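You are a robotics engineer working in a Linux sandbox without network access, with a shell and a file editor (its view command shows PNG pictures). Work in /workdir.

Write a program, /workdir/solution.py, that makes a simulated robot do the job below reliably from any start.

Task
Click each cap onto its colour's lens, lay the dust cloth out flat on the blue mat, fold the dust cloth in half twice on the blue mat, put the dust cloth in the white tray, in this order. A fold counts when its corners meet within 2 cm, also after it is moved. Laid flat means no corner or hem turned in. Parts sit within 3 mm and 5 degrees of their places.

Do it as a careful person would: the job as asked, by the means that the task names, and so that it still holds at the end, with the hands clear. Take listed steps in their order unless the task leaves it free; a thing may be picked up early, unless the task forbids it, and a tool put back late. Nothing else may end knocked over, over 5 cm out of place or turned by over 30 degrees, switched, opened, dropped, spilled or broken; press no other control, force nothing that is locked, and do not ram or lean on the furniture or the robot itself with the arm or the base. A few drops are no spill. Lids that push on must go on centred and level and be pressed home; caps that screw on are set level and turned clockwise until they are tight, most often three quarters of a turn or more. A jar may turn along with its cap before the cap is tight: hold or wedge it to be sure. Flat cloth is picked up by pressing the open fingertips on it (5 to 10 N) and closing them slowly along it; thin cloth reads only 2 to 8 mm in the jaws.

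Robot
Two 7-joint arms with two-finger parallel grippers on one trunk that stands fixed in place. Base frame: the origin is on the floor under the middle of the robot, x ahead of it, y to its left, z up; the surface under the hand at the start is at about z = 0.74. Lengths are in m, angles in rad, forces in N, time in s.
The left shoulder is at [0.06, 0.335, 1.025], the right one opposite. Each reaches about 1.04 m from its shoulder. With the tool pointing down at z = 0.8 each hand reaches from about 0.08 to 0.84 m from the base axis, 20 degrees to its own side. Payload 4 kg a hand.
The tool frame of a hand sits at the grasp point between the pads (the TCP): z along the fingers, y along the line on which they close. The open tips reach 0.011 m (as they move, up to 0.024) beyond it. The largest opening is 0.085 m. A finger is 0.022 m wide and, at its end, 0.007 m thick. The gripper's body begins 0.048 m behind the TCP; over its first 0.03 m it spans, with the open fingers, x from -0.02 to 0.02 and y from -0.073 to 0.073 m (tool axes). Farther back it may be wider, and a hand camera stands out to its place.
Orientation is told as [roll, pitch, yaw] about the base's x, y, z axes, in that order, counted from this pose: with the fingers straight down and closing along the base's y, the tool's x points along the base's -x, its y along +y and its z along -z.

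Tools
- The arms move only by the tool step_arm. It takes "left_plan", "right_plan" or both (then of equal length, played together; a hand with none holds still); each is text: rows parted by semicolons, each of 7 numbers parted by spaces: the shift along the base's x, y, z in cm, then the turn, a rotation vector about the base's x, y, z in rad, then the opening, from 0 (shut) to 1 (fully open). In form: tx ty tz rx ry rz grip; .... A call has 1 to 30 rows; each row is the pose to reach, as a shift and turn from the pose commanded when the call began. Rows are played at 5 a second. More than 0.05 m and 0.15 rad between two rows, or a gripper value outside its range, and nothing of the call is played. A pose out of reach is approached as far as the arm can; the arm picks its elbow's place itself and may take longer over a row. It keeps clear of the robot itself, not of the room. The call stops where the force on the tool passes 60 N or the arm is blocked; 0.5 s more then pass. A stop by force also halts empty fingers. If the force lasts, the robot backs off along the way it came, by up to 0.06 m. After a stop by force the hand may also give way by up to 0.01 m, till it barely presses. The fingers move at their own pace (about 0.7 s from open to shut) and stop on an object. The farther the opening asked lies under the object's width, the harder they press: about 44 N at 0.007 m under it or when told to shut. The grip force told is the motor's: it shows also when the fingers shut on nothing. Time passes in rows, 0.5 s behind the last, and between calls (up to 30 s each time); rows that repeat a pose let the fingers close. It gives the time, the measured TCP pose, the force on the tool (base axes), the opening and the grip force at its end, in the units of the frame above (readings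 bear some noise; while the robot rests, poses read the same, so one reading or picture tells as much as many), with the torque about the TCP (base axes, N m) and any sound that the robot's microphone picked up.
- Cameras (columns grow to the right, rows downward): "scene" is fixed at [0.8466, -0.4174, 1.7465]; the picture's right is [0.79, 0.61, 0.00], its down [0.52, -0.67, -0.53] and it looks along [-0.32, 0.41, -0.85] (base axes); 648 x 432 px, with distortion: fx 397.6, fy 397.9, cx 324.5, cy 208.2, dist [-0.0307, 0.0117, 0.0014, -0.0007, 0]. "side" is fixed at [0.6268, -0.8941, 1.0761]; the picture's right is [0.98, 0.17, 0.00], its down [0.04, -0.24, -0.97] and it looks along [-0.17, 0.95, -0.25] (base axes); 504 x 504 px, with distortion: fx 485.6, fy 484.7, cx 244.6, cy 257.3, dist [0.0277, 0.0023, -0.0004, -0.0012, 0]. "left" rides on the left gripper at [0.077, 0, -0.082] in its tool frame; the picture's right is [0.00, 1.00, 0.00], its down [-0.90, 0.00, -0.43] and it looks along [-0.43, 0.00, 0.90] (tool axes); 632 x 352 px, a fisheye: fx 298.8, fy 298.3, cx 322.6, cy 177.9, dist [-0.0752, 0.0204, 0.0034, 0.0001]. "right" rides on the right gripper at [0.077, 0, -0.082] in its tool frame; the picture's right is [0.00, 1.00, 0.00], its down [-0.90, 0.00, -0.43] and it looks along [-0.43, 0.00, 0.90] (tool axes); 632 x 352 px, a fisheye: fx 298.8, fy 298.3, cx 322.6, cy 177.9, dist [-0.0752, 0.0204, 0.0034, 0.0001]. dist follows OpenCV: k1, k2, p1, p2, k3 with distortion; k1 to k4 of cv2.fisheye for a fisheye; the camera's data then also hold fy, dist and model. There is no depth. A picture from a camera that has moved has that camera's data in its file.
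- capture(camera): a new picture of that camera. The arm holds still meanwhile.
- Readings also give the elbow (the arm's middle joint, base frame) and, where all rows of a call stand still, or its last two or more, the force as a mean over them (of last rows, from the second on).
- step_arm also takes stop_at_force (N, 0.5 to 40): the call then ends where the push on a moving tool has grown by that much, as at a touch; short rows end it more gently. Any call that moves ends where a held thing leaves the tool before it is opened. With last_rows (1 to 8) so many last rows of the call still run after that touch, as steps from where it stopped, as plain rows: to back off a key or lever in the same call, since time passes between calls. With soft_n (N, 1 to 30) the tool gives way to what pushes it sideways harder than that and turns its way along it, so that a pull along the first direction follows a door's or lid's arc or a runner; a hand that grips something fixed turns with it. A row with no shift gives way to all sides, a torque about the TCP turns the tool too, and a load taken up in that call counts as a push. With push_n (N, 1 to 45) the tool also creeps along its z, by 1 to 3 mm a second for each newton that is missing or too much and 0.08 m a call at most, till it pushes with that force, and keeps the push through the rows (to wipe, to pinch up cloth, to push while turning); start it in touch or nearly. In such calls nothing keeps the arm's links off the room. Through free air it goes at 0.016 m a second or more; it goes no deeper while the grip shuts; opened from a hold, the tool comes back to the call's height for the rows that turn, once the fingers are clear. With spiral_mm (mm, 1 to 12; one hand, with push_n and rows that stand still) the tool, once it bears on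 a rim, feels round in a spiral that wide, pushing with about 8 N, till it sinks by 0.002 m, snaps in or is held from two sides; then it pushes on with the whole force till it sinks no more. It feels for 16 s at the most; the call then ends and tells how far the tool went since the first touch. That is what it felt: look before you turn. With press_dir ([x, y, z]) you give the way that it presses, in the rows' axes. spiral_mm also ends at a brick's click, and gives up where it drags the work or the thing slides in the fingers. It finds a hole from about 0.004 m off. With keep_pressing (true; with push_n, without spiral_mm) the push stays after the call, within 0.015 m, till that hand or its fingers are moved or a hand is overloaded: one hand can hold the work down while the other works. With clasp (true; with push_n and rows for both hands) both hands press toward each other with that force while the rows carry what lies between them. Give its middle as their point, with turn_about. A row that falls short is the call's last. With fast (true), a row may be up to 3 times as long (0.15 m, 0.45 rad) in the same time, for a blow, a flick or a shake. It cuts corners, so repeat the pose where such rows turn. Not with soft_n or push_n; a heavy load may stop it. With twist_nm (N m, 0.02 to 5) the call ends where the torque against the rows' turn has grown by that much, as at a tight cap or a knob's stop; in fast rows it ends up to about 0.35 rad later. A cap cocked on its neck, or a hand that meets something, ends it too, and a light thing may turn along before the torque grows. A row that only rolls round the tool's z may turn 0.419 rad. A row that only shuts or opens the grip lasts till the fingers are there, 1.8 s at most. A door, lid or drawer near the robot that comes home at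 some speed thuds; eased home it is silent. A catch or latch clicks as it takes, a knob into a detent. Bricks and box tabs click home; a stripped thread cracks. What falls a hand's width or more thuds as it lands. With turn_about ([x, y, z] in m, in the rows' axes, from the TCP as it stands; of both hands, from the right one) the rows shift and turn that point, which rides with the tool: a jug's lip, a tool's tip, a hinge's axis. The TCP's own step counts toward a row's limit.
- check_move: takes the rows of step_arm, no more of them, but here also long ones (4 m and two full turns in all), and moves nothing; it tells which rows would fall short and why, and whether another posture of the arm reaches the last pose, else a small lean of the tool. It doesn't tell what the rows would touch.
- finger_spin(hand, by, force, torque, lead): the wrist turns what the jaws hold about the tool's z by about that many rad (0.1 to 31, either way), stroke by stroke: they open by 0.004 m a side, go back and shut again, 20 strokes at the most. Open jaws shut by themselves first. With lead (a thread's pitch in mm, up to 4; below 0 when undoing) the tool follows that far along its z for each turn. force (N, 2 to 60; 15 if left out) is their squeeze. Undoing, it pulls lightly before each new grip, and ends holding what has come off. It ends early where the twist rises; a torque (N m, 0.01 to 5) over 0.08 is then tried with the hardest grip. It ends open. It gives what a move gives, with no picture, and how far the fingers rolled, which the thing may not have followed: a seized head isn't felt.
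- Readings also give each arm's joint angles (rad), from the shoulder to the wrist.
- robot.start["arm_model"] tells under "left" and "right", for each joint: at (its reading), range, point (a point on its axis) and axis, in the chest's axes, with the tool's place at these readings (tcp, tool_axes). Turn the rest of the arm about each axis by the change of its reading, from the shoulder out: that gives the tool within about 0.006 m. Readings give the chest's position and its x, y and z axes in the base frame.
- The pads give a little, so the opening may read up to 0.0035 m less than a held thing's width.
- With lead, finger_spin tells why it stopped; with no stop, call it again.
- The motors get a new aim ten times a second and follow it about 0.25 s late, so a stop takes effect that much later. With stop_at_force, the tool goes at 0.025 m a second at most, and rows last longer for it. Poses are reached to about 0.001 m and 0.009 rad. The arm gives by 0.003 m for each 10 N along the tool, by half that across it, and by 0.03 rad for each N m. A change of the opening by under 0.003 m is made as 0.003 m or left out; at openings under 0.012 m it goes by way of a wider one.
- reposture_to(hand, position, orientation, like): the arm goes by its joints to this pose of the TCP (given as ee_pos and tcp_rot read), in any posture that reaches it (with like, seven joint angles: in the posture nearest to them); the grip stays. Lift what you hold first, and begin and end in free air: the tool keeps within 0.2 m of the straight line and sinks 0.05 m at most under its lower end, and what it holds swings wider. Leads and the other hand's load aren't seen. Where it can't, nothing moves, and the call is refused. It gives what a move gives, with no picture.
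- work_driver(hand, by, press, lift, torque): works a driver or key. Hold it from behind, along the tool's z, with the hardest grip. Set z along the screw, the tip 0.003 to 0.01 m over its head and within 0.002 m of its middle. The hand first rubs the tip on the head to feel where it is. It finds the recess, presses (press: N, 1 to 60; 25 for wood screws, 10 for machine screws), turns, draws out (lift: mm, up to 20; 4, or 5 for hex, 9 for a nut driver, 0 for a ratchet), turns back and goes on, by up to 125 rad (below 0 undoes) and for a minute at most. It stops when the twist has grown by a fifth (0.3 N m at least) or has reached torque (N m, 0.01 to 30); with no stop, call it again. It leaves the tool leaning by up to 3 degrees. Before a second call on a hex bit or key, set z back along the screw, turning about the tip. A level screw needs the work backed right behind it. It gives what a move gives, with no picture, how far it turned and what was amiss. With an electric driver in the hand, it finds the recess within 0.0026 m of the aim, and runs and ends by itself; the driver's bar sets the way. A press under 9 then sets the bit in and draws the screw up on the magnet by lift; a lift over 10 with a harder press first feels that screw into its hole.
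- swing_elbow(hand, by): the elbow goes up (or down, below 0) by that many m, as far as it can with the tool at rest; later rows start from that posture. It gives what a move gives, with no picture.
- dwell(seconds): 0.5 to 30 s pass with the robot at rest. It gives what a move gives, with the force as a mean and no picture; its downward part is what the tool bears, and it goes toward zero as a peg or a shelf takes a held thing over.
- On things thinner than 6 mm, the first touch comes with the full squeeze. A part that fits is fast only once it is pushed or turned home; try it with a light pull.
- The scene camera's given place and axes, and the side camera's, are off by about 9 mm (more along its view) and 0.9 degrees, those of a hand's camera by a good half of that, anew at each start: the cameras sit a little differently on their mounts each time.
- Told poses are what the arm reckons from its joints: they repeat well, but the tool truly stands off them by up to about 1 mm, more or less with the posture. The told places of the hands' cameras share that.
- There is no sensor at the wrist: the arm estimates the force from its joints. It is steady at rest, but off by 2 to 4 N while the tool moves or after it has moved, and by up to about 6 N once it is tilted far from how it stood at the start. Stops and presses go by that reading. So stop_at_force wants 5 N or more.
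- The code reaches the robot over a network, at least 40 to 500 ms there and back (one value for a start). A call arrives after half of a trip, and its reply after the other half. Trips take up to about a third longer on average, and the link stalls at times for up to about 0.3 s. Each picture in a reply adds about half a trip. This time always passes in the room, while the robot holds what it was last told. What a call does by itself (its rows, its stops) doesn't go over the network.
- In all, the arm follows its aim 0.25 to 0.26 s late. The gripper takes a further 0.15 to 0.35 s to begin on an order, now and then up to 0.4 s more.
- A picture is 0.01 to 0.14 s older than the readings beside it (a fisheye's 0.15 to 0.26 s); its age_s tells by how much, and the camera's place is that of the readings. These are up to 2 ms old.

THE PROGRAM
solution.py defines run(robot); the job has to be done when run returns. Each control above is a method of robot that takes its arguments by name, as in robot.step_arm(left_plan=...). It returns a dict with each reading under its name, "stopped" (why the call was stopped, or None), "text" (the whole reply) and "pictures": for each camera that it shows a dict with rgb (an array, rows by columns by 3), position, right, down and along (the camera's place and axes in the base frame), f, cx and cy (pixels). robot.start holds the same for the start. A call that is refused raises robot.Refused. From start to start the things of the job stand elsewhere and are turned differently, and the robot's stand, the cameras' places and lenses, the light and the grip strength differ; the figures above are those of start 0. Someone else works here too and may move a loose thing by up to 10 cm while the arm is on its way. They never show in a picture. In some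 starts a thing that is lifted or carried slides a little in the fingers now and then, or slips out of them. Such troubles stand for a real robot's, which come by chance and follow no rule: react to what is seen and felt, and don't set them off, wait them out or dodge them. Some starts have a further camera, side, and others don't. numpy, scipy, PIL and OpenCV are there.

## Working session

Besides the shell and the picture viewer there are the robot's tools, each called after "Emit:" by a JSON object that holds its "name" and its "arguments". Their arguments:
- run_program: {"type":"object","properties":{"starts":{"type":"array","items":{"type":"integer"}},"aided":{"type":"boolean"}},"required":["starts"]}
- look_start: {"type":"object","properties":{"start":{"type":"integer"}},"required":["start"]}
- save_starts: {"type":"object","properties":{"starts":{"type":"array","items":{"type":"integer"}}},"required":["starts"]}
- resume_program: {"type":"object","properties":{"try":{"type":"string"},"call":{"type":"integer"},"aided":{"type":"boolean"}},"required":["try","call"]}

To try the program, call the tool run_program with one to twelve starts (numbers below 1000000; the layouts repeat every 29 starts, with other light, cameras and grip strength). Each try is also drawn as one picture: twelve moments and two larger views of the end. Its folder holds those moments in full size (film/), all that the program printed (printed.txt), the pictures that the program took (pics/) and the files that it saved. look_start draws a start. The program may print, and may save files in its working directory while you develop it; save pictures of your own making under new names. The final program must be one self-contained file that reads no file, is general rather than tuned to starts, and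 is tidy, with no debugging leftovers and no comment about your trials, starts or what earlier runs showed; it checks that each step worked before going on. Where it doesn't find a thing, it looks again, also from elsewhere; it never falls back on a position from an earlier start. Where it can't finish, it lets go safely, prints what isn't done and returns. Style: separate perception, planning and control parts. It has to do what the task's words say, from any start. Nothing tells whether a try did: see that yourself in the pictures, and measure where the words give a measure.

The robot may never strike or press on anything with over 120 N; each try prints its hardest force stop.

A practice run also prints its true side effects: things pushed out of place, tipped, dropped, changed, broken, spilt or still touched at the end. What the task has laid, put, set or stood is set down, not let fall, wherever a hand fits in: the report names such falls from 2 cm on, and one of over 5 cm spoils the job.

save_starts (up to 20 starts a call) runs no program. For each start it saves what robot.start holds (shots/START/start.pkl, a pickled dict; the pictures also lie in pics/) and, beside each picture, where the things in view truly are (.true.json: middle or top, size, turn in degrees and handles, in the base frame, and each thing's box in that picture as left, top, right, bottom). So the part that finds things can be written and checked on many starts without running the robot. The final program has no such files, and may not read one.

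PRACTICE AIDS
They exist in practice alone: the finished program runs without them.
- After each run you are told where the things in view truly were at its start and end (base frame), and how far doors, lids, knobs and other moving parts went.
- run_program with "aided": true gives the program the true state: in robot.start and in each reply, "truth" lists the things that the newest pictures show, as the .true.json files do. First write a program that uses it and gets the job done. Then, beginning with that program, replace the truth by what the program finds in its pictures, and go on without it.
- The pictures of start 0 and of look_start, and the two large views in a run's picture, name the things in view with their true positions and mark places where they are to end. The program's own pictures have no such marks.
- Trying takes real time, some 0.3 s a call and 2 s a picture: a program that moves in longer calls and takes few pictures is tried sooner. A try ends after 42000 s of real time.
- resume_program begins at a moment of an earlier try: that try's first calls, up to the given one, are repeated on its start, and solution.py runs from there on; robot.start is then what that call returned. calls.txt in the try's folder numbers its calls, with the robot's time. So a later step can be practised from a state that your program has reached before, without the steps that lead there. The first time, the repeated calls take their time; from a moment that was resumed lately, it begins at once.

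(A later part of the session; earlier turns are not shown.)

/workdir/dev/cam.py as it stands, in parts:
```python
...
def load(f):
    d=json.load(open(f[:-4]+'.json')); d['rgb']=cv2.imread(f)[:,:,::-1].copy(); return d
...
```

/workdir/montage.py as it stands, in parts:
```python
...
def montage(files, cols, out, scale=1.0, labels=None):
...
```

View /workdir/v/m1.png

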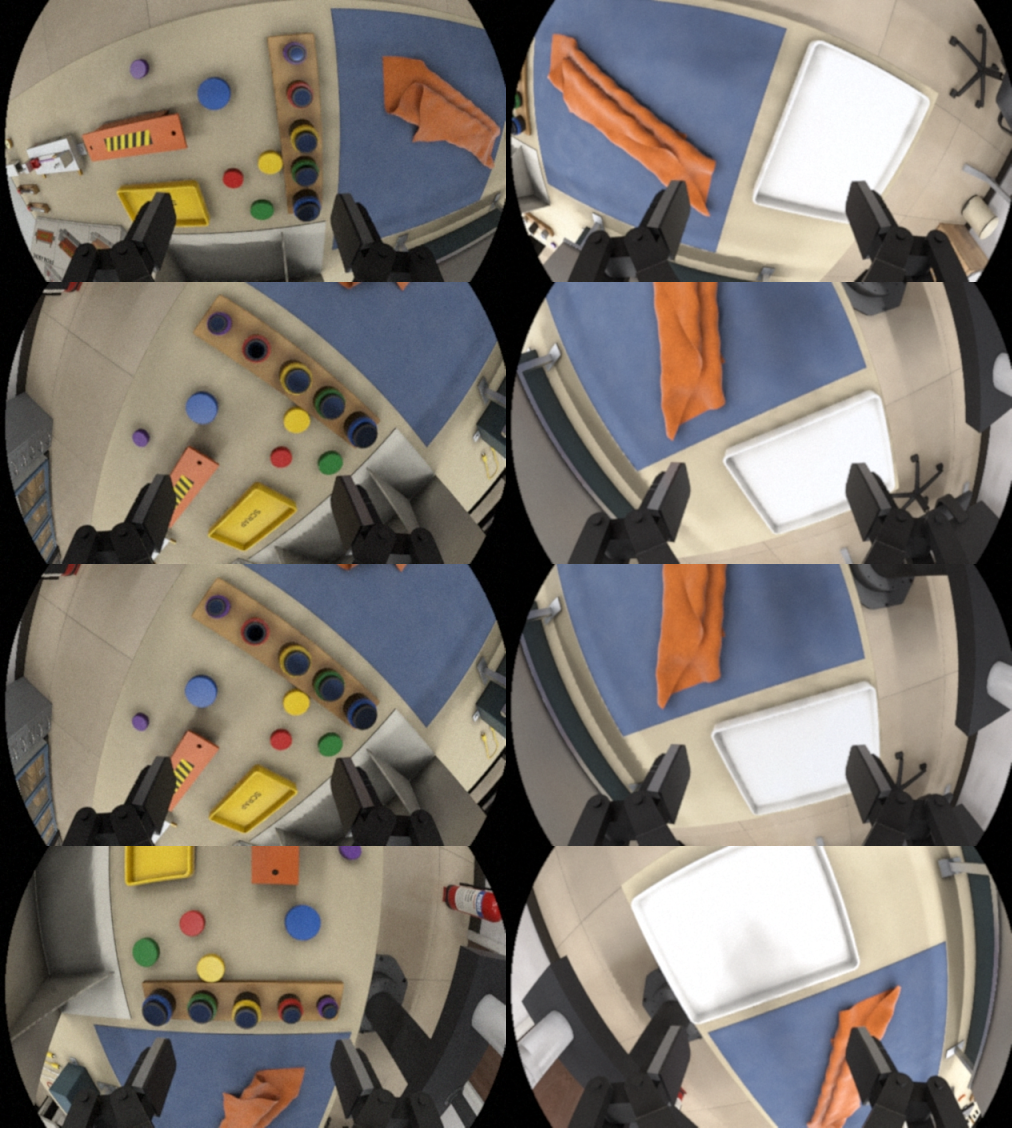

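```bash
cd /workdir && ls && cat mk.sh && for f in src/*.py; do echo "=== $f"; cat $f; done
```

```text
__pycache__
dev
exp
mk.sh
montage.py
pics
pv.sh
runs
shots
solution.py
src
start0
v
#!/bin/bash
# mk.sh exp.py : library + experiment -> solution.py
cd /workdir; cat src/[0-8]*.py src/90_dev.py $1 > solution.py; python3 -m py_compile solution.py
=== src/00_head.py
"""Caps the lenses, spreads the dust cloth, folds it twice and puts it in the tray."""
from collections import namedtuple

import cv2
import numpy as np
from scipy import ndimage, optimize
from scipy.spatial.transform import Rotation

HANDS = ("left", "right")
UP = np.array([0.0, 0.0, 1.0])
TABLE_Z = 0.74
MAT_Z = 0.742

Pose = namedtuple("Pose", "p R grip")


class Trouble(Exception):
    """A step did not go as planned."""


def unit(v):
    v = np.asarray(v, float)
    return v / np.linalg.norm(v)


def heading(angle):
    return np.array([np.cos(angle), np.sin(angle)])


def azimuth(v):
    return float(np.arctan2(v[1], v[0]))


def wrap(angle, period=2 * np.pi):
    return (angle + period / 2) % period - period / 2


def point(xy, z):
    return np.array([xy[0], xy[1], z], float)


def turn(vector):
    return Rotation.from_rotvec(vector).as_matrix()


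def turn_between(first, second):
    return Rotation.from_matrix(second @ first.T).as_rotvec()

=== src/10_see.py

class View:
    def __init__(self, picture):
        self.picture = picture
=== src/20_kin.py

# ---------------------------------------------------------------------------
# Planning: hand poses
# ---------------------------------------------------------------------------

TOOL_DOWN = np.diag([-1.0, 1.0, -1.0])
SHOULDER = {"left": np.array([0.06, 0.335, 1.025]), "right": np.array([0.06, -0.335, 1.025])}
WRIST_BACK = 0.309
WRIST_REACH = 0.718
TIP_AHEAD = 0.024
FINGER_HALF_WIDTH = 0.011
FULL_OPENING = 0.085
# Balls (x, y, z, radius) in the tool frame that enclose a hand, its camera and its wrist.
HAND_BALLS = np.array([
    [0, 0, 0.008, 0.016], [0, 0.035, -0.035, 0.022], [0, -0.035, -0.035, 0.022],
    [0, 0.045, -0.07, 0.022], [0, -0.045, -0.07, 0.022], [0, 0, -0.11, 0.042],
    [0, 0, -0.16, 0.042], [0, 0, -0.21, 0.042], [0, 0, -0.26, 0.046], [0, 0, -0.309, 0.058],
    [0.085, 0, -0.098, 0.024], [0.058, 0.03, -0.155, 0.025], [0.058, -0.03, -0.155, 0.025],
    [-0.04, 0, -0.11, 0.026]])


def tool(yaw, tilt=0.0):
    """Tool axes at a yaw; a positive tilt points the fingers away from the camera's side."""
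    return turn(yaw * UP) @ turn([0, -tilt, 0]) @ TOOL_DOWN


def leaned(R, toward, angle):
    """The axes R leaned so that the fingers point toward an azimuth."""
    return turn(angle * np.array([np.sin(toward), -np.cos(toward), 0])) @ R


def wrist_distance(hand, tcp, R):
    return np.linalg.norm(tcp - WRIST_BACK * R[:, 2] - SHOULDER[hand])


def in_reach(hand, tips, R, limit=WRIST_REACH):
    """R, leaned about the fingertips as little as the arm's reach demands."""
    axis = unit(np.cross(R[:, 2], tips - SHOULDER[hand]))
    for angle in np.arange(0, 1.6, 0.01):
        leaning = turn(angle * axis) @ R
        if wrist_distance(hand, tips - TIP_AHEAD * leaning[:, 2], leaning) <= limit:
            return leaning
    return leaning


def tips_of(pose):
    return pose.p + TIP_AHEAD * pose.R[:, 2]


def tips_at(hand, xy, height, R, grip=0.0, floor=MAT_Z, limit=WRIST_REACH):
    """The pose with the shut fingertips over xy, their lowest edge at a height over the floor."""
    R = in_reach(hand, point(xy, floor + height), R, limit)
    edge = FINGER_HALF_WIDTH * abs(R[2, 0]) + 0.007 * abs(R[2, 1])
    return Pose(point(xy, floor + height + edge) - TIP_AHEAD * R[:, 2], R, grip)


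def balls(pose):
    return pose.p + HAND_BALLS[:, :3] @ pose.R.T


def hand_gap(first, second):
    """The clearance between two hands."""
    apart = np.linalg.norm(balls(first)[:, None] - balls(second)[None], axis=2)
    return float((apart - HAND_BALLS[:, 3, None] - HAND_BALLS[None, :, 3]).min())


def between(first, second, share):
    rotation = turn(share * turn_between(first.R, second.R)) @ first.R
    return Pose(first.p + share * (second.p - first.p), rotation, second.grip)

=== src/30_arms.py

# ---------------------------------------------------------------------------
# Control: the arms
# ---------------------------------------------------------------------------

class Arms:
    """Plays absolute poses on the robot and keeps its newest readings."""

    def __init__(self, robot):
        self.robot = robot
        self.reading = robot.start
        self.grip = {hand: min(1.0, robot.start[hand + "_width"] / FULL_OPENING) for hand in HANDS}

    def pose(self, hand):
        R = Rotation.from_euler("xyz", self.reading[hand + "_tcp_rot"]).as_matrix() @ TOOL_DOWN
        return Pose(np.array(self.reading[hand + "_ee_pos"], float), R, self.grip[hand])

    def width(self, hand):
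        return self.reading[hand + "_width"]

    def force(self, hand):
        return np.array(self.reading[hand + "_force"], float)

    def play(self, rows, **options):
        """Plays rows of poses (a list for each hand); tells why they were stopped, if they were."""
        count = max(len(poses) for poses in rows.values())
        for first in range(0, count, 30):
            plans = {}
            for hand, poses in rows.items():
                part = (poses + poses[-1:] * (count - len(poses)))[first:first + 30]
                now = self.pose(hand)
                plans[hand + "_plan"] = "; ".join(
                    " ".join("%.4f" % value for value in
                             [*(100 * (pose.p - now.p)), *turn_between(now.R, pose.R), pose.grip])
                    for pose in part)
                self.grip[hand] = part[-1].grip
            self.reading = self.robot.step_arm(**plans, **options)
            log_step(self, rows, options)  # DEV
            if self.reading["stopped"]:
                return self.reading["stopped"]
            if "out of reach" in self.reading["text"]:
                return "out of reach"
        return None

    def follow(self, ways, step=0.045, swing=0.14, **options):
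        """Moves through waypoints, each a dict of poses by hand."""
        now = {hand: self.pose(hand) for way in ways for hand in way}
        rows = {hand: [] for hand in now}
        for way in ways:
            goal = {**now, **way}
            count = int(np.ceil(max(
                max(np.linalg.norm(goal[hand].p - now[hand].p) / step,
                    np.linalg.norm(turn_between(now[hand].R, goal[hand].R)) / swing, 1) for hand in now)))
            for hand in now:
                rows[hand] += [between(now[hand], goal[hand], k / count) for k in range(1, count + 1)]
            now = goal
        return self.play(rows, **options)

    def picture(self, camera):
        return View(self.robot.capture(camera=camera)["pictures"][camera])

=== src/90_dev.py

import time as _time
_T=[_time.time()]
QUIET=[False]
def log_step(A,rows,options):
    if QUIET[0] and not A.reading['stopped'] and 'reach' not in A.reading['text']: return
    r=A.reading; t=_time.time()
    gap=min(hand_gap(rows.get('left',[A.pose('left')])[min(k,len(rows.get('left',[0]))-1)],rows.get('right',[A.pose('right')])[min(k,len(rows.get('right',[0]))-1)]) for k in range(max(len(v) for v in rows.values())))
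    print('  step %.0fs t=%.1f gap %.3f'%(t-_T[0],r['time_s'],gap),r['stopped'] or '',options or '',' | '.join('%s %s %s F%s w%.4f g%.0f'%(h[0],r[h+'_ee_pos'],r[h+'_tcp_rot'],r[h+'_force'],r[h+'_width'],r[h+'_grip_force']) for h in rows))
    _T[0]=t
    for l in r['text'].split('\n'):
        if l.split(':')[0] not in r and not l.startswith(('left_','right_')) or 'reach' in l or 'sound' in l: print('     TEXT',l[:300])
def truth(r):
    return {t['name']:t for t in (r.get('truth') or [])}
def true_corners(A,show=True):
    c=truth(A.reading).get('dust cloth')
    if not c: return None
    k=np.array(c['own_corners'])
    if show: print('  CLOTH',c['own_corners'],c['lies_open'],c['top_z'],{f'{i}{j}':int(round(1000*np.linalg.norm(k[i]-k[j]))) for i in range(4) for j in range(i)})
    return k
def pinch(A,tg,g0=0.55,force=7,n=10,shift=None,g1=0):
    A.follow([{h:tips_at(h,xy,0.035,R,g0) for h,(xy,R) in tg.items()},{h:tips_at(h,xy,0.002,R,g0) for h,(xy,R) in tg.items()}])
    rows={}
    for h in tg:
        p=A.pose(h); s=shift[h] if shift else np.zeros(3)
        rows[h]=[p]*2+[Pose(p.p+s*k/n,p.R,g0+(g1-g0)*k/n) for k in range(1,n+1)]+[Pose(p.p+s,p.R,g1)]
    return A.play(rows,push_n=force)
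def chk(A,hand,poses):
    now=A.pose(hand)
    plan="; ".join(" ".join("%.4f"%v for v in [*(100*(p.p-now.p)),*turn_between(now.R,p.R),p.grip]) for p in poses)
    t=A.robot.check_move(**{hand+'_plan':plan})['text']
    return 'ok' if t.startswith('every') else t[26:200]
def lower_tip_at(p,R,grip):
    w=grip*FULL_OPENING; n=R[:,1]*np.sign(R[2,1])
    return Pose(np.array(p)+n*w/2-(TIP_AHEAD-0.013*grip**2)*R[:,2],R,grip)
```

```bash
cd /workdir && for f in exp/g4.py exp/g8.py exp/s1.py dev/cam.py dev/ik.py dev/layouts.py dev/last.py dev/orth.py montage.py; do echo "=== $f"; cat $f; done; ls exp dev
```

```text
=== exp/g4.py
def run(robot):
    A=Arms(robot); A.grip={'left':0,'right':0.5}; QUIET[0]=True
    c=true_corners(A,0)[:,:2]
    ex=unit(c[0]-c[3]+c[1]-c[2]); ey=np.array([-ex[1],ex[0]]); th=azimuth(ex)
    R={'left':tool(th+np.pi/2),'right':tool(th-np.pi/2)}
    s={'left':(c[1]+c[2])/2-0.02*ey,'right':(c[0]+c[3])/2+0.02*ey}
    A.follow([{h:tips_at(h,s[h],0.06,R[h],0.55) for h in HANDS}])
    pinch(A,{h:(s[h],R[h]) for h in HANDS},g0=0.55,n=5); print(A.width('left'),A.width('right'))
    w=np.linalg.norm(s['left']-s['right'])/2-0.001; edge=0.43; th=np.radians(20); u=heading(th); v=heading(th+np.pi/2)
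    K1=np.array([edge-0.033,0.15]); P=K1-0.148*v+0.178*u
    def both(d,z,g=0,t=0):
        RR={'left':leaned(tool(th+np.pi/2),th+np.pi,t),'right':leaned(tool(th-np.pi/2),th+np.pi,t)}
        return {h:tips_at(h,P+d*u+k*w*v,z,RR[h],g) for h,k in (('left',1),('right',-1))}
    A.follow([{h:Pose(A.pose(h).p+0.05*UP,R[h],0) for h in HANDS},both(0,0.20),both(-0.27,0.20),both(-0.26,0.14)],step=0.03)
    true_corners(A)
    A.follow([both(-0.056,0.04,0,0.3),both(0,0.01,0,0.45)],step=0.025)
    true_corners(A)
    A.follow([{'right':both(0,0.012,0.3,0.45)['right']},{'right':both(0.025,0.05,0.3,0.45)['right']}],step=0.03)
    A.follow([{'right':tips_at('right',[0.47,-0.06],0.2,tool(-np.pi/2),1)},{'right':tips_at('right',[0.44,-0.04],0.2,tool(-np.pi),1)}])
    true_corners(A); A.picture('right'); A.picture('side')
    def hand(t,roll=0): return turn(th*UP)@leaned(tool(np.pi/2-roll),0,t)
    for y in (0.10,0.15,0.2):
      for t2 in (0.85,):
        for az in (1,):
            W=[lower_tip_at([0.41,y,0.85],hand(0.8,np.pi/2+1.0),0.6),lower_tip_at([0.39,y,0.8],hand(1.2,0),0.6),lower_tip_at([0.39,y,0.712],hand(1.4),0.6),lower_tip_at([0.42,y,0.75],hand(1.4),0)]
            for a in np.linspace(0,np.pi,9)[1:]:
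                RR=hand(1.4+(t2-1.4)*a/np.pi,a); W.append(Pose(point(np.array([0.42,y])+0.13*(np.cos(a)-1)*v,0.753+0.11*np.sin(a))-TIP_AHEAD*RR[:,2],RR,0))
            W[0]=lower_tip_at([0.41,y,0.85],hand(0.8,-1.0),0.6)
            print(y,t2,chk(A,'right',W))
=== exp/g8.py
def run(robot):
    A=Arms(robot); A.grip={'left':0,'right':1}; QUIET[0]=True
    c=true_corners(A,0)[:,:2]; edge=0.43; th=np.radians(20); u=heading(th); v=heading(th+np.pi/2)
    K2=(c[0]+c[3])/2; K1=K2+0.297*v; T=1.35; T2=0.7; g=0.6
    def hand(t,roll=0): return turn(th*UP)@leaned(tool(np.pi/2-roll),0,t)
    S=np.linspace(0,1,25)
    side=K1-0.016*v; tip=side+u*(edge-0.008-side[0])/u[0]
    pre=[tips_at('right',[0.45,tip[1]-0.1],0.17,tool(-np.pi/2),g),lower_tip_at(point(tip-0.01*u,0.86),hand(0.9,np.pi),g),Pose(point(tip-0.03*u,0.86),hand(1.0,np.pi/2),g),lower_tip_at(point(tip-0.03*u,0.82),hand(1.1,0),g),
         lower_tip_at(point(tip-0.04*u,0.76),hand(T),g),lower_tip_at(point(tip-0.035*u,0.709),hand(T),g),lower_tip_at(point(tip,0.709),hand(T),g)]
    scoop=[lower_tip_at(point(tip-0.002*u,0.735),hand(T),g),lower_tip_at(point(tip-0.003*u,0.748),hand(T),0.4)]+[lower_tip_at(point(tip-0.003*u,0.748),hand(T),k) for k in (0.25,0.1,0,0,0)]
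    tip=tip-0.003*u; r=0.1485-0.016; flip=[]
    H=lambda s,top,pw: top*np.sin(np.pi*s)**(1.3 if s<0.5 else pw)
    for s in S:
        a=np.pi*s; RR=hand(T+(T2-T)*min(1,s/0.7),a); flip.append(Pose(point(tip+r*(np.cos(a)-1)*v,0.753+H(s,0.11,1.6))-TIP_AHEAD*RR[:,2],RR,0))
    A.follow([{'right':p} for p in pre])
    A.follow([{'right':p} for p in scoop],step=0.006); print(A.width('left'),A.width('right'))
    M=tips_of(A.pose('left'))[:2]; r=(M-(K1+K2)/2)@v-0.006; L=[]
    for s in S:
        a=np.pi*s
        L.append(tips_at('left',M+r*(np.cos(a)-1)*v-0.006*min(1,3*s)*u,0.008+H(s,0.095,1.8),leaned(tool(th+np.pi/2+0.75*a),th+np.pi,0.45*(1-s))))
    W=[{'left':l,'right':p} for l,p in zip(L,flip)]
    if A.follow(W[:13]): return
    true_corners(A)
    if A.follow(W[13:20]): return
    true_corners(A); A.picture('right')
    if A.follow(W[20:]): return
    e={h:W[-1][h]._replace(grip=0.12) for h in HANDS}; A.play({h:[e[h]] for h in HANDS})
    A.follow([{h:Pose(e[h].p-0.025*e[h].R[:,2]+0.01*UP,e[h].R,0.12) for h in HANDS}],step=0.025)
    A.follow([{'left':tips_at('left',[0.62,0.0],0.1,e['left'].R,0.6),'right':Pose(np.array([0.5,-0.2,0.88]),hand(0.2,np.pi),1)},{'left':tips_at('left',[0.59,0.0],0.2,tool(th+np.pi/2),0.6),'right':Pose(np.array([0.5,-0.3,0.95]),hand(0,np.pi),1)}])
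    c=true_corners(A)[:,:2]; A.picture('left'); A.picture('side')
    # transfer
    w=0.6*FULL_OPENING; pin=c.mean(0)+0.0975*u+(0.143-0.028)*v
    A.follow([{'left':tips_at('left',pin+w/2*v,0.1,tool(th),0.6)}])
    pinch(A,{'left':(pin+w/2*v,tool(th))},g0=0.6,n=5,force=7,shift={'left':point(-w/2*v,0)})
    true_corners(A); print(A.width('left')); A.picture('left')
    tc=np.array([0.618,0.49]); ty=np.radians(7); e=heading(ty+np.pi/2)
    at=lambda xy,z,yaw,g=0:{'left':tips_at('left',xy,z,tool(yaw),g)}
    A.follow([at(pin+0.03*v,0.04,th),at(tc-0.28*e+[0.0,0],0.05,0),at(tc-0.17*e,0.075,ty)],step=0.03); true_corners(A); A.picture('side')
    A.follow([at(tc-0.0*e,0.07,ty),at(tc+0.025*e,0.055,ty),at(tc+0.047*e,0.015,ty)],step=0.03); true_corners(A)
    A.follow([at(tc+0.047*e,0.015,ty,0.2),at(tc+0.05*e,0.06,ty,0.2),at(tc+[0.02,0],0.2,0.3,1)]); true_corners(A); A.picture('left')
=== exp/s1.py
def run(robot):
    A=Arms(robot); QUIET[0]=True
    yc=truth(robot.start)['blue mat']['top'][1]; yr=yc-0.305
    def at(x,y,z,yaw,tilt=0): return Pose(np.array([x,y,z]),tool(yaw,tilt),1)
    W=[{'right':at(0.56,yr-0.06,0.97,-0.15),'left':at(0.54,yc+0.25,0.98,0.3)},
       {'right':at(0.60,yr-0.03,0.95,-np.pi/2),'left':at(0.62,yc+0.16,1.0,np.pi/2)},
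       {'right':at(0.58,yr-0.03,0.97,-np.pi),'left':at(0.60,yc+0.27,0.98,np.pi-0.01)},
       {'right':at(0.60,yr-0.08,0.95,-1.5*np.pi),'left':at(0.60,yc+0.36,0.98,4.3)}]
    for w in W:
        A.follow([w]); A.picture('right'); A.picture('left')
=== dev/cam.py
import numpy as np, cv2, json
def load(f):
    d=json.load(open(f[:-4]+'.json')); d['rgb']=cv2.imread(f)[:,:,::-1].copy(); return d
def ray(d,uv):
    K=np.array([[d['f'],0,d['cx']],[0,d['fy'],d['cy']],[0,0,1.]]); uv=np.array(uv,float).reshape(-1,1,2)
    if d['model']=='fisheye': n=cv2.fisheye.undistortPoints(uv,K,np.array(d['dist'],float))
    else: n=cv2.undistortPoints(uv,K,np.array(d['dist'],float))
    n=n.reshape(-1,2); v=n[:,:1]*np.array(d['right'])+n[:,1:]*np.array(d['down'])+np.array(d['along'])
    return v/np.linalg.norm(v,axis=1,keepdims=True)
def tri(obs):
    A=np.zeros((3,3));b=np.zeros(3)
    for d,uv in obs:
        v=ray(d,uv)[0];P=np.eye(3)-np.outer(v,v);A+=P;b+=P@np.array(d['position'])
    return np.linalg.solve(A,b)
def onz(d,uv,z):
    v=ray(d,uv);p=np.array(d['position']);return p+v*((z-p[2])/v[:,2:])
def project(d,P):
    P=np.asarray(P,float); q=(P-np.array(d['position']))@np.array([d['right'],d['down'],d['along']]).T
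    k=d['dist']
    if d['model']=='fisheye':
        r=np.hypot(q[...,0],q[...,1]); th=np.arctan2(r,q[...,2]); t2=th*th
        s=th*(1+t2*(k[0]+t2*(k[1]+t2*(k[2]+t2*k[3]))))/np.maximum(r,1e-9); x,y=q[...,0]*s,q[...,1]*s
    else:
        x,y=q[...,0]/q[...,2],q[...,1]/q[...,2]; r2=x*x+y*y; s=1+r2*(k[0]+r2*(k[1]+r2*k[4]))
        x,y=x*s+2*k[2]*x*y+k[3]*(r2+2*x*x),y*s+k[2]*(r2+2*y*y)+2*k[3]*x*y
    return np.stack([d['cx']+d['f']*x,d['cy']+d['fy']*y],-1)
def ortho(d,x0,x1,y0,y1,res=0.001,z=0.744):
    # rows: x, cols: y (as the hand camera sees it)
    X,Y=np.meshgrid(np.arange(x0,x1,res),np.arange(y0,y1,res),indexing='ij')
    uv=project(d,np.stack([X,Y,np.full_like(X,z)],-1)).astype(np.float32)
    return cv2.remap(d['rgb'],uv[...,0],uv[...,1],cv2.INTER_CUBIC)
=== dev/ik.py
import pickle,numpy as np,sys
from scipy.spatial.transform import Rotation as Rot
exec(open('/workdir/src/00_head.py').read()); exec(open('/workdir/src/20_kin.py').read())
S=pickle.load(open('/workdir/shots/0/start.pkl','rb'))
CH=np.array([0,0,1.025])
def fk(h,q):
    m=S['arm_model'][h]; R=np.eye(3); t=np.zeros(3); pts=[];axs=[]
    for i in range(7):
        p=np.array(m['point'][i]); a=np.array(m['axis'][i]); a=a/np.linalg.norm(a)
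        pts.append(R@p+t+CH); axs.append(R@a)
        r=turn(a*(q[i]-m['at'][i])); t=t+R@(p-r@p); R=R@r
    return R@np.array(m['tcp'])+t+CH, R@np.array(m['tool_axes']).T, np.array(pts), np.array(axs)
def sols(h,p,R,n=72):
    """all elbow angles -> joint solutions (SRS closed form via reference)"""
    m=S['arm_model'][h]; P=np.array(m['point']); Ax=np.array(m['axis']); at=np.array(m['at']); rg=np.array(m['range'])
    Sh=P[1]; l1=np.linalg.norm(P[3]-P[1]); l2=np.linalg.norm(P[5]-P[3])
    W=p-WRIST_BACK*R[:,2]-CH; d=np.linalg.norm(W-Sh); e=(W-Sh)/d
    if d>l1+l2 or d<l1-l2: return []
    a=(l1*l1-l2*l2+d*d)/(2*d); r=np.sqrt(max(l1*l1-a*a,0)); b1=unit(UP-e*e[2]); b2=np.cross(e,b1); out=[]
    for ps in np.linspace(-np.pi,np.pi,n,endpoint=False):
        E=Sh+a*e+r*(np.cos(ps)*b1+np.sin(ps)*b2); ua=unit(E-Sh); fa=unit(W-E); z=R[:,2]
        q2=np.arccos(ua[2]); q4=np.arccos(ua@fa); q6=np.arccos(np.clip(fa@z,-1,1))
        side=unit(-fa-z*(-fa@z))   # toward elbow, across the tool
        ang=np.arctan2(side@R[:,1],side@R[:,0])  # 0: camera toward elbow (limit)
        out.append((ps,E+CH,q2,q4,q6,ang))
    return out
if __name__=='__main__':
    for h in HANDS:
        m=S['arm_model'][h]; p,R,pts,_=fk(h,m['at']); print(h,p.round(3),R.round(2).tolist(),m['at'][6])
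        s=min(sols(h,p,R,720),key=lambda s:np.linalg.norm(s[1]-pts[3])); print(np.round(s[2:],3),np.pi-abs(s[5]))
    for th in (20,35,45,60):
      for y in (0.0,0.08,0.17):
        for t in (1.4,1.2):
            R=turn(np.radians(th)*UP)@leaned(tool(np.pi/2),0,t); p=np.array([0.40,y,0.72])+0.015*np.array([np.sin(np.radians(th)),-np.cos(np.radians(th)),0])
            ok=[s for s in sols('right',p,R) if s[2]<2.15 and s[3]<2.5 and s[4]<2.0]
            print(th,y,t,'W',(p-WRIST_BACK*R[:,2]).round(2),' '.join('%d:%d/%d'%(np.degrees(s[0]),np.degrees(s[4]),np.degrees(s[5])) for s in ok[::3]))
=== dev/layouts.py
import json,numpy as np,glob
def things(s):
    T={}
    for f in glob.glob(f'shots/{s}/pics/*.true.json'):
        for t in json.load(open(f))['things']: T[t['name']]=t
    return T
if __name__=='__main__':
  for s in range(29):
    T=things(s); t=T['white tray']; m=T['blue mat']
    t['top']=t.get('top') or t.get('centre'); x,y,_=t['top']
    a=np.array([x-0.08,y+0.07,0.92])-[0.06,-0.335,1.025]; b=np.array([x-0.08,y-0.075,0.76])-[0.06,-0.335,1.025]
    print(s,t['top'],t['yaw'],m['top'][1],'start %.3f end %.3f'%(np.linalg.norm(a),np.linalg.norm(b)))
=== dev/last.py
import glob,cv2,sys
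sys.path.insert(0,'/workdir')
from montage import montage
d=sorted(glob.glob('/workdir/runs/'+sys.argv[1]+'*'))[-1]
fs=sorted(glob.glob(d+'/pics/*.png'))[-int(sys.argv[2]):]
ims=[]
for f in fs:
    im=cv2.imread(f)
    ims.append(cv2.resize(im[150:350,170:440],None,fx=1.7,fy=1.7,interpolation=cv2.INTER_CUBIC) if 'side' in f else im[:340,86:546] if 'scene' not in f else cv2.resize(im,None,fx=0.71,fy=0.71))
montage(ims,int(sys.argv[3]) if len(sys.argv)>3 else 3,'/workdir/v/m1.png',float(sys.argv[4]) if len(sys.argv)>4 else 0.8,[f.split('/')[-1][:-4] for f in fs])
=== dev/orth.py
import sys; sys.path.insert(0,'/workdir/dev'); sys.path.insert(0,'/workdir')
from cam import *; from montage import montage
def grid(f,x0,x1,y0,y1,res=0.001,z=0.745):
    d=load(f); im=ortho(d,x0,x1,y0,y1,res,z)[:,:,::-1].copy()
    for x in np.arange(np.ceil(x0/0.05)*0.05,x1,0.05):
        r=int(round((x-x0)/res)); im[r,::4]=(255,255,255); cv2.putText(im,'%.2f'%x,(0,r-2),0,0.35,(255,255,255),1)
    for y in np.arange(np.ceil(y0/0.05)*0.05,y1,0.05):
        c=int(round((y-y0)/res)); 
        if c<im.shape[1]: im[::4,c]=(255,255,255); cv2.putText(im,'%.2f'%y,(c+1,im.shape[0]-3),0,0.35,(255,255,255),1)
    return im
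if __name__=='__main__':
    b=[float(a) for a in sys.argv[1:6]]
    montage([grid(f,*b) for f in sys.argv[6:]],min(3,len(sys.argv)-6),'/workdir/v/m1.png')
=== montage.py
import sys, cv2, numpy as np
def montage(files, cols, out, scale=1.0, labels=None):
    ims=[]
    for i,f in enumerate(files):
        im=cv2.imread(f) if isinstance(f,str) else f
        if im is None: im=np.zeros((100,100,3),np.uint8)
        im=cv2.resize(im,None,fx=scale,fy=scale,interpolation=cv2.INTER_AREA if scale<1 else cv2.INTER_CUBIC)
        if labels: cv2.putText(im,str(labels[i]),(4,16),0,0.55,(0,255,255),2)
        ims.append(im)
    h=max(i.shape[0] for i in ims); w=max(i.shape[1] for i in ims)
    rows=(len(ims)+cols-1)//cols
    M=np.zeros((rows*h,cols*w,3),np.uint8)
    for k,im in enumerate(ims):
        M[k//cols*h:k//cols*h+im.shape[0],k%cols*w:k%cols*w+im.shape[1]]=im
    cv2.imwrite(out,M)
if __name__=='__main__':
    cols=int(sys.argv[1]); scale=float(sys.argv[2]); out=sys.argv[3]; fs=sys.argv[4:]
    montage(fs,cols,out,scale,[f.split('/')[-1][:-4] if 'shots' not in f else f.split('/')[1] for f in fs])
dev:
base0.py
cam.py
ik.py
last.py
layouts.py
orth.py

exp:
f2.py
g1.py
g2.py
g3.py
g4.py
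g5.py
g6.py
g7.py
g8.py
k1.py
p2.py
p3.py
p4.py
p5.py
p6.py
s1.py
t1.py
t2.py
t3.py
```

View /workdir/start0/pics/000_scene.png

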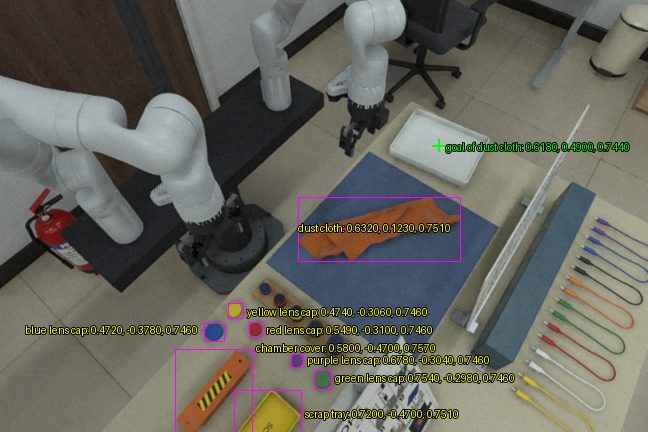

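```bash
cd /workdir && ls runs/040_start0/pics && python3 montage.py 2 1.0 v/m1.png runs/040_start0/pics/*right.png && cat shots/0/pics/000_scene.true.json | head -c 4000
```

```text
000_left.json
000_left.png
000_right.json
000_right.png
000_scene.json
000_scene.png
000_side.json
000_side.png
002_right.json
002_right.png
003_left.json
003_left.png
006_right.json
006_right.png
007_left.json
007_left.png
009_right.json
009_right.png
010_left.json
010_left.png
013_right.json
013_right.png
014_left.json
014_left.png
{"time_s": 0.0, "things": [{"name": "purple lens cap", "centre": [0.678, -0.304, 0.746], "size": [0.028, 0.028, 0.012], "yaw": -99.0, "tilt": 0, "foot_top_z": [0.74, 0.752], "box": [291, 354, 303, 367]}, {"name": "red lens cap", "centre": [0.549, -0.31, 0.746], "size": [0.032, 0.032, 0.012], "yaw": -93.0, "tilt": 0, "foot_top_z": [0.74, 0.752], "box": [249, 322, 262, 336]}, {"name": "yellow lens cap", "centre": [0.474, -0.306, 0.746], "size": [0.036, 0.036, 0.012], "yaw": -72.0, "tilt": 0, "foot_top_z": [0.74, 0.752], "box": [228, 303, 243, 318]}, {"name": "green lens cap", "centre": [0.754, -0.298, 0.746], "size": [0.04, 0.04, 0.012], "yaw": -80.0, "tilt": 0, "foot_top_z": [0.74, 0.752], "box": [314, 370, 331, 389]}, {"name": "blue lens cap", "centre": [0.472, -0.378, 0.746], "size": [0.044, 0.044, 0.012], "yaw": 99.0, "tilt": 0, "foot_top_z": [0.74, 0.752], "box": [204, 323, 224, 341]}, {"name": "dust cloth", "centre": [0.632, 0.123, 0.751], "corners": [[0.691, 0.296, 0.749], [0.472, -0.053, 0.743], [0.557, -0.065, 0.75], [0.803, 0.276, 0.755]], "top_z": 0.775, "own_corners": [[0.472, -0.053, 0.743], [0.631, -0.012, 0.743], [0.796, 0.29, 0.761], [0.654, 0.249, 0.743]], "lies_open": 0.39, "box": [298, 197, 460, 261]}, {"name": "blue mat", "top": [0.675, 0.09,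 0.742], "size": [0.5, 0.46], "yaw": -90.0}, {"name": "white tray", "top": [0.618, 0.49, 0.744], "size": [0.205, 0.255], "yaw": -83.0}, {"name": "chamber cover", "centre": [0.58, -0.47, 0.757], "size": [0.188, 0.05, 0.035], "yaw": -90.0, "tilt": 0, "foot_top_z": [0.74, 0.775], "box": [175, 349, 252, 436]}, {"name": "scrap tray", "centre": [0.72, -0.47, 0.751], "size": [0.165, 0.09, 0.022], "yaw": -90.0, "tilt": 0, "foot_top_z": [0.74, 0.762], "box": [234, 390, 301, 436]}]}
```

View /workdir/v/m1.png

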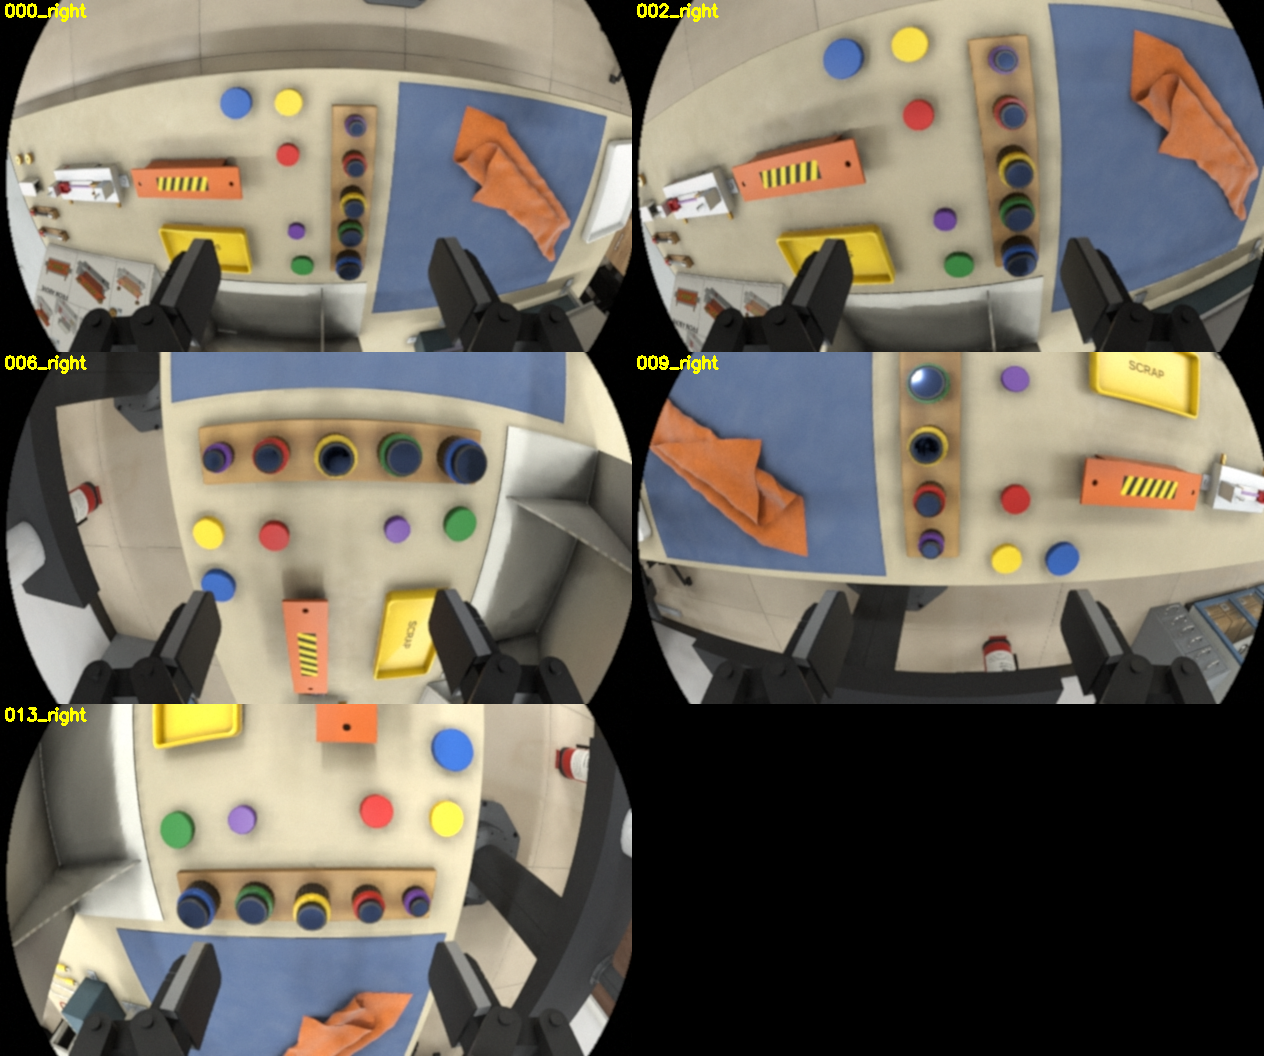

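```bash
cd /workdir && python3 -c "
import cv2,numpy as np
from montage import montage
a=cv2.imread('runs/040_start0/pics/013_right.png')[155:240,165:445]
b=cv2.imread('runs/040_start0/pics/006_right.png')[60:145,195:495]
c=cv2.imread('runs/040_start0/pics/000_side.png')[240:325,140:440]
montage([a,b,c],1,'v/m1.png',4.0)
"; cat runs/040_start0/pics/013_right.json; for s in 0 1 2 3 4 5; do python3 -c "
import pickle
S=pickle.load(open('shots/$s/start.pkl','rb'))
print(list(S.keys()) if $s==0 else '')
import numpy as np
from scipy.spatial.transform import Rotation as R
for h in ('left','right'):
    p=S['pictures'][h]; Rt=R.from_euler('xyz',S[h+'_tcp_rot']).as_matrix()@np.diag([-1,1,-1.])
    print(h,(Rt.T@(np.array(p['position'])-S[h+'_ee_pos'])).round(4),(Rt.T@p['along']).round(3),(Rt.T@p['right']).round(3),p['f'],p['cx'],p['cy'],p['rgb'].shape,S[h+'_joint angles'] if h+'_joint angles' in S else '')
"; done
```

```text
{"position": [0.5994, -0.3733, 1.0291], "right": [-1.0, 0.0048, -0.0014], "down": [0.0037, 0.9002, 0.4355], "along": [0.0034, 0.4355, -0.9002], "f": 298.8, "cx": 322.6, "cy": 177.9, "fy": 298.3, "dist": [-0.0752, 0.0204, 0.0034, 0.0001], "model": "fisheye", "age_s": 0.2}['stopped', 'text', 'time_s', 'left_ee_pos', 'left_tcp_rot', 'left_force', 'left_ft_torque', 'left_width', 'left_grip_force', 'left_joint angles', 'left_elbow', 'right_ee_pos', 'right_tcp_rot', 'right_force', 'right_ft_torque', 'right_width', 'right_grip_force', 'right_joint angles', 'right_elbow', 'chest position', 'chest axes', 'pictures', 'arm_model']
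left [ 0.0767 -0.0012 -0.0822] [-0.429 -0.002  0.903] [-0.001  1.     0.001] 298.8 322.6 177.9 (352, 632, 3) [0.005, 0.562, -0.665, 1.283, 0.34, 1.41, 2.492]
right [ 0.0769 -0.0014 -0.0809] [-0.429 -0.001  0.903] [-0.  1.  0.] 298.8 322.6 177.9 (352, 632, 3) [-0.55, 0.476, -1.11, 1.478, 0.428, 1.449, 2.574]

left [ 0.0778  0.0009 -0.0818] [-0.428  0.     0.904] [-0.  1. -0.] 298.8 322.6 177.9 (352, 632, 3) [0.459, 0.401, -0.457, 1.555, 0.187, 1.227, 2.194]
right [ 0.0777  0.001  -0.0807] [-0.429 -0.     0.903] [-0.  1.  0.] 298.8 322.6 177.9 (352, 632, 3) [0.651, 0.354, 1.045, 1.684, -0.318, 1.286, -2.684]

left [ 0.0774 -0.0012 -0.082 ] [-0.429  0.001  0.903] [ 0.001  1.    -0.001] 298.8 322.6 177.9 (352, 632, 3) [0.75, 0.363, -0.049, 1.532, 0.019, 1.244, 2.34]
right [ 0.0777 -0.0006 -0.081 ] [-0.431  0.002  0.903] [ 0.001  1.    -0.001] 298.8 322.6 177.9 (352, 632, 3) [0.771, 0.38, 1.396, 1.546, -0.374, 1.527, -2.515]

left [ 0.0769  0.0012 -0.0815] [-0.431 -0.001  0.902] [-0.002  1.     0.   ] 298.8 322.6 177.9 (352, 632, 3) [0.251, 0.368, -0.414, 1.37, 0.147, 1.433, 2.48]
right [ 0.0768  0.0006 -0.0809] [-0.431 -0.     0.903] [-0.001  1.    -0.   ] 298.8 322.6 177.9 (352, 632, 3) [0.628, 0.426, 1.087, 1.628, -0.387, 1.323, -2.621]

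left [ 0.0773  0.0011 -0.0819] [-0.43  -0.001  0.903] [-0.     1.     0.001] 298.8 322.6 177.9 (352, 632, 3) [0.735, 0.412, -0.126, 1.478, 0.052, 1.255, 2.274]
right [ 0.0756  0.0013 -0.0781] [-0.431 -0.002  0.902] [0.    1.    0.002] 298.8 322.6 177.9 (352, 632, 3) [0.253, 0.531, 0.949, 1.316, -0.424, 1.503, -2.485]

left [ 0.0775  0.0012 -0.0817] [-0.432  0.001  0.902] [ 0.     1.    -0.001] 298.8 322.6 177.9 (352, 632, 3) [0.342, 0.609, -0.351, 0.887, 0.199, 1.672, 2.527]
right [ 0.0767  0.001  -0.0809] [-0.431  0.001  0.902] [ 0.001  1.    -0.001] 298.8 322.6 177.9 (352, 632, 3) [0.049, 0.51, 0.785, 1.311, -0.356, 1.461, -2.433]
```

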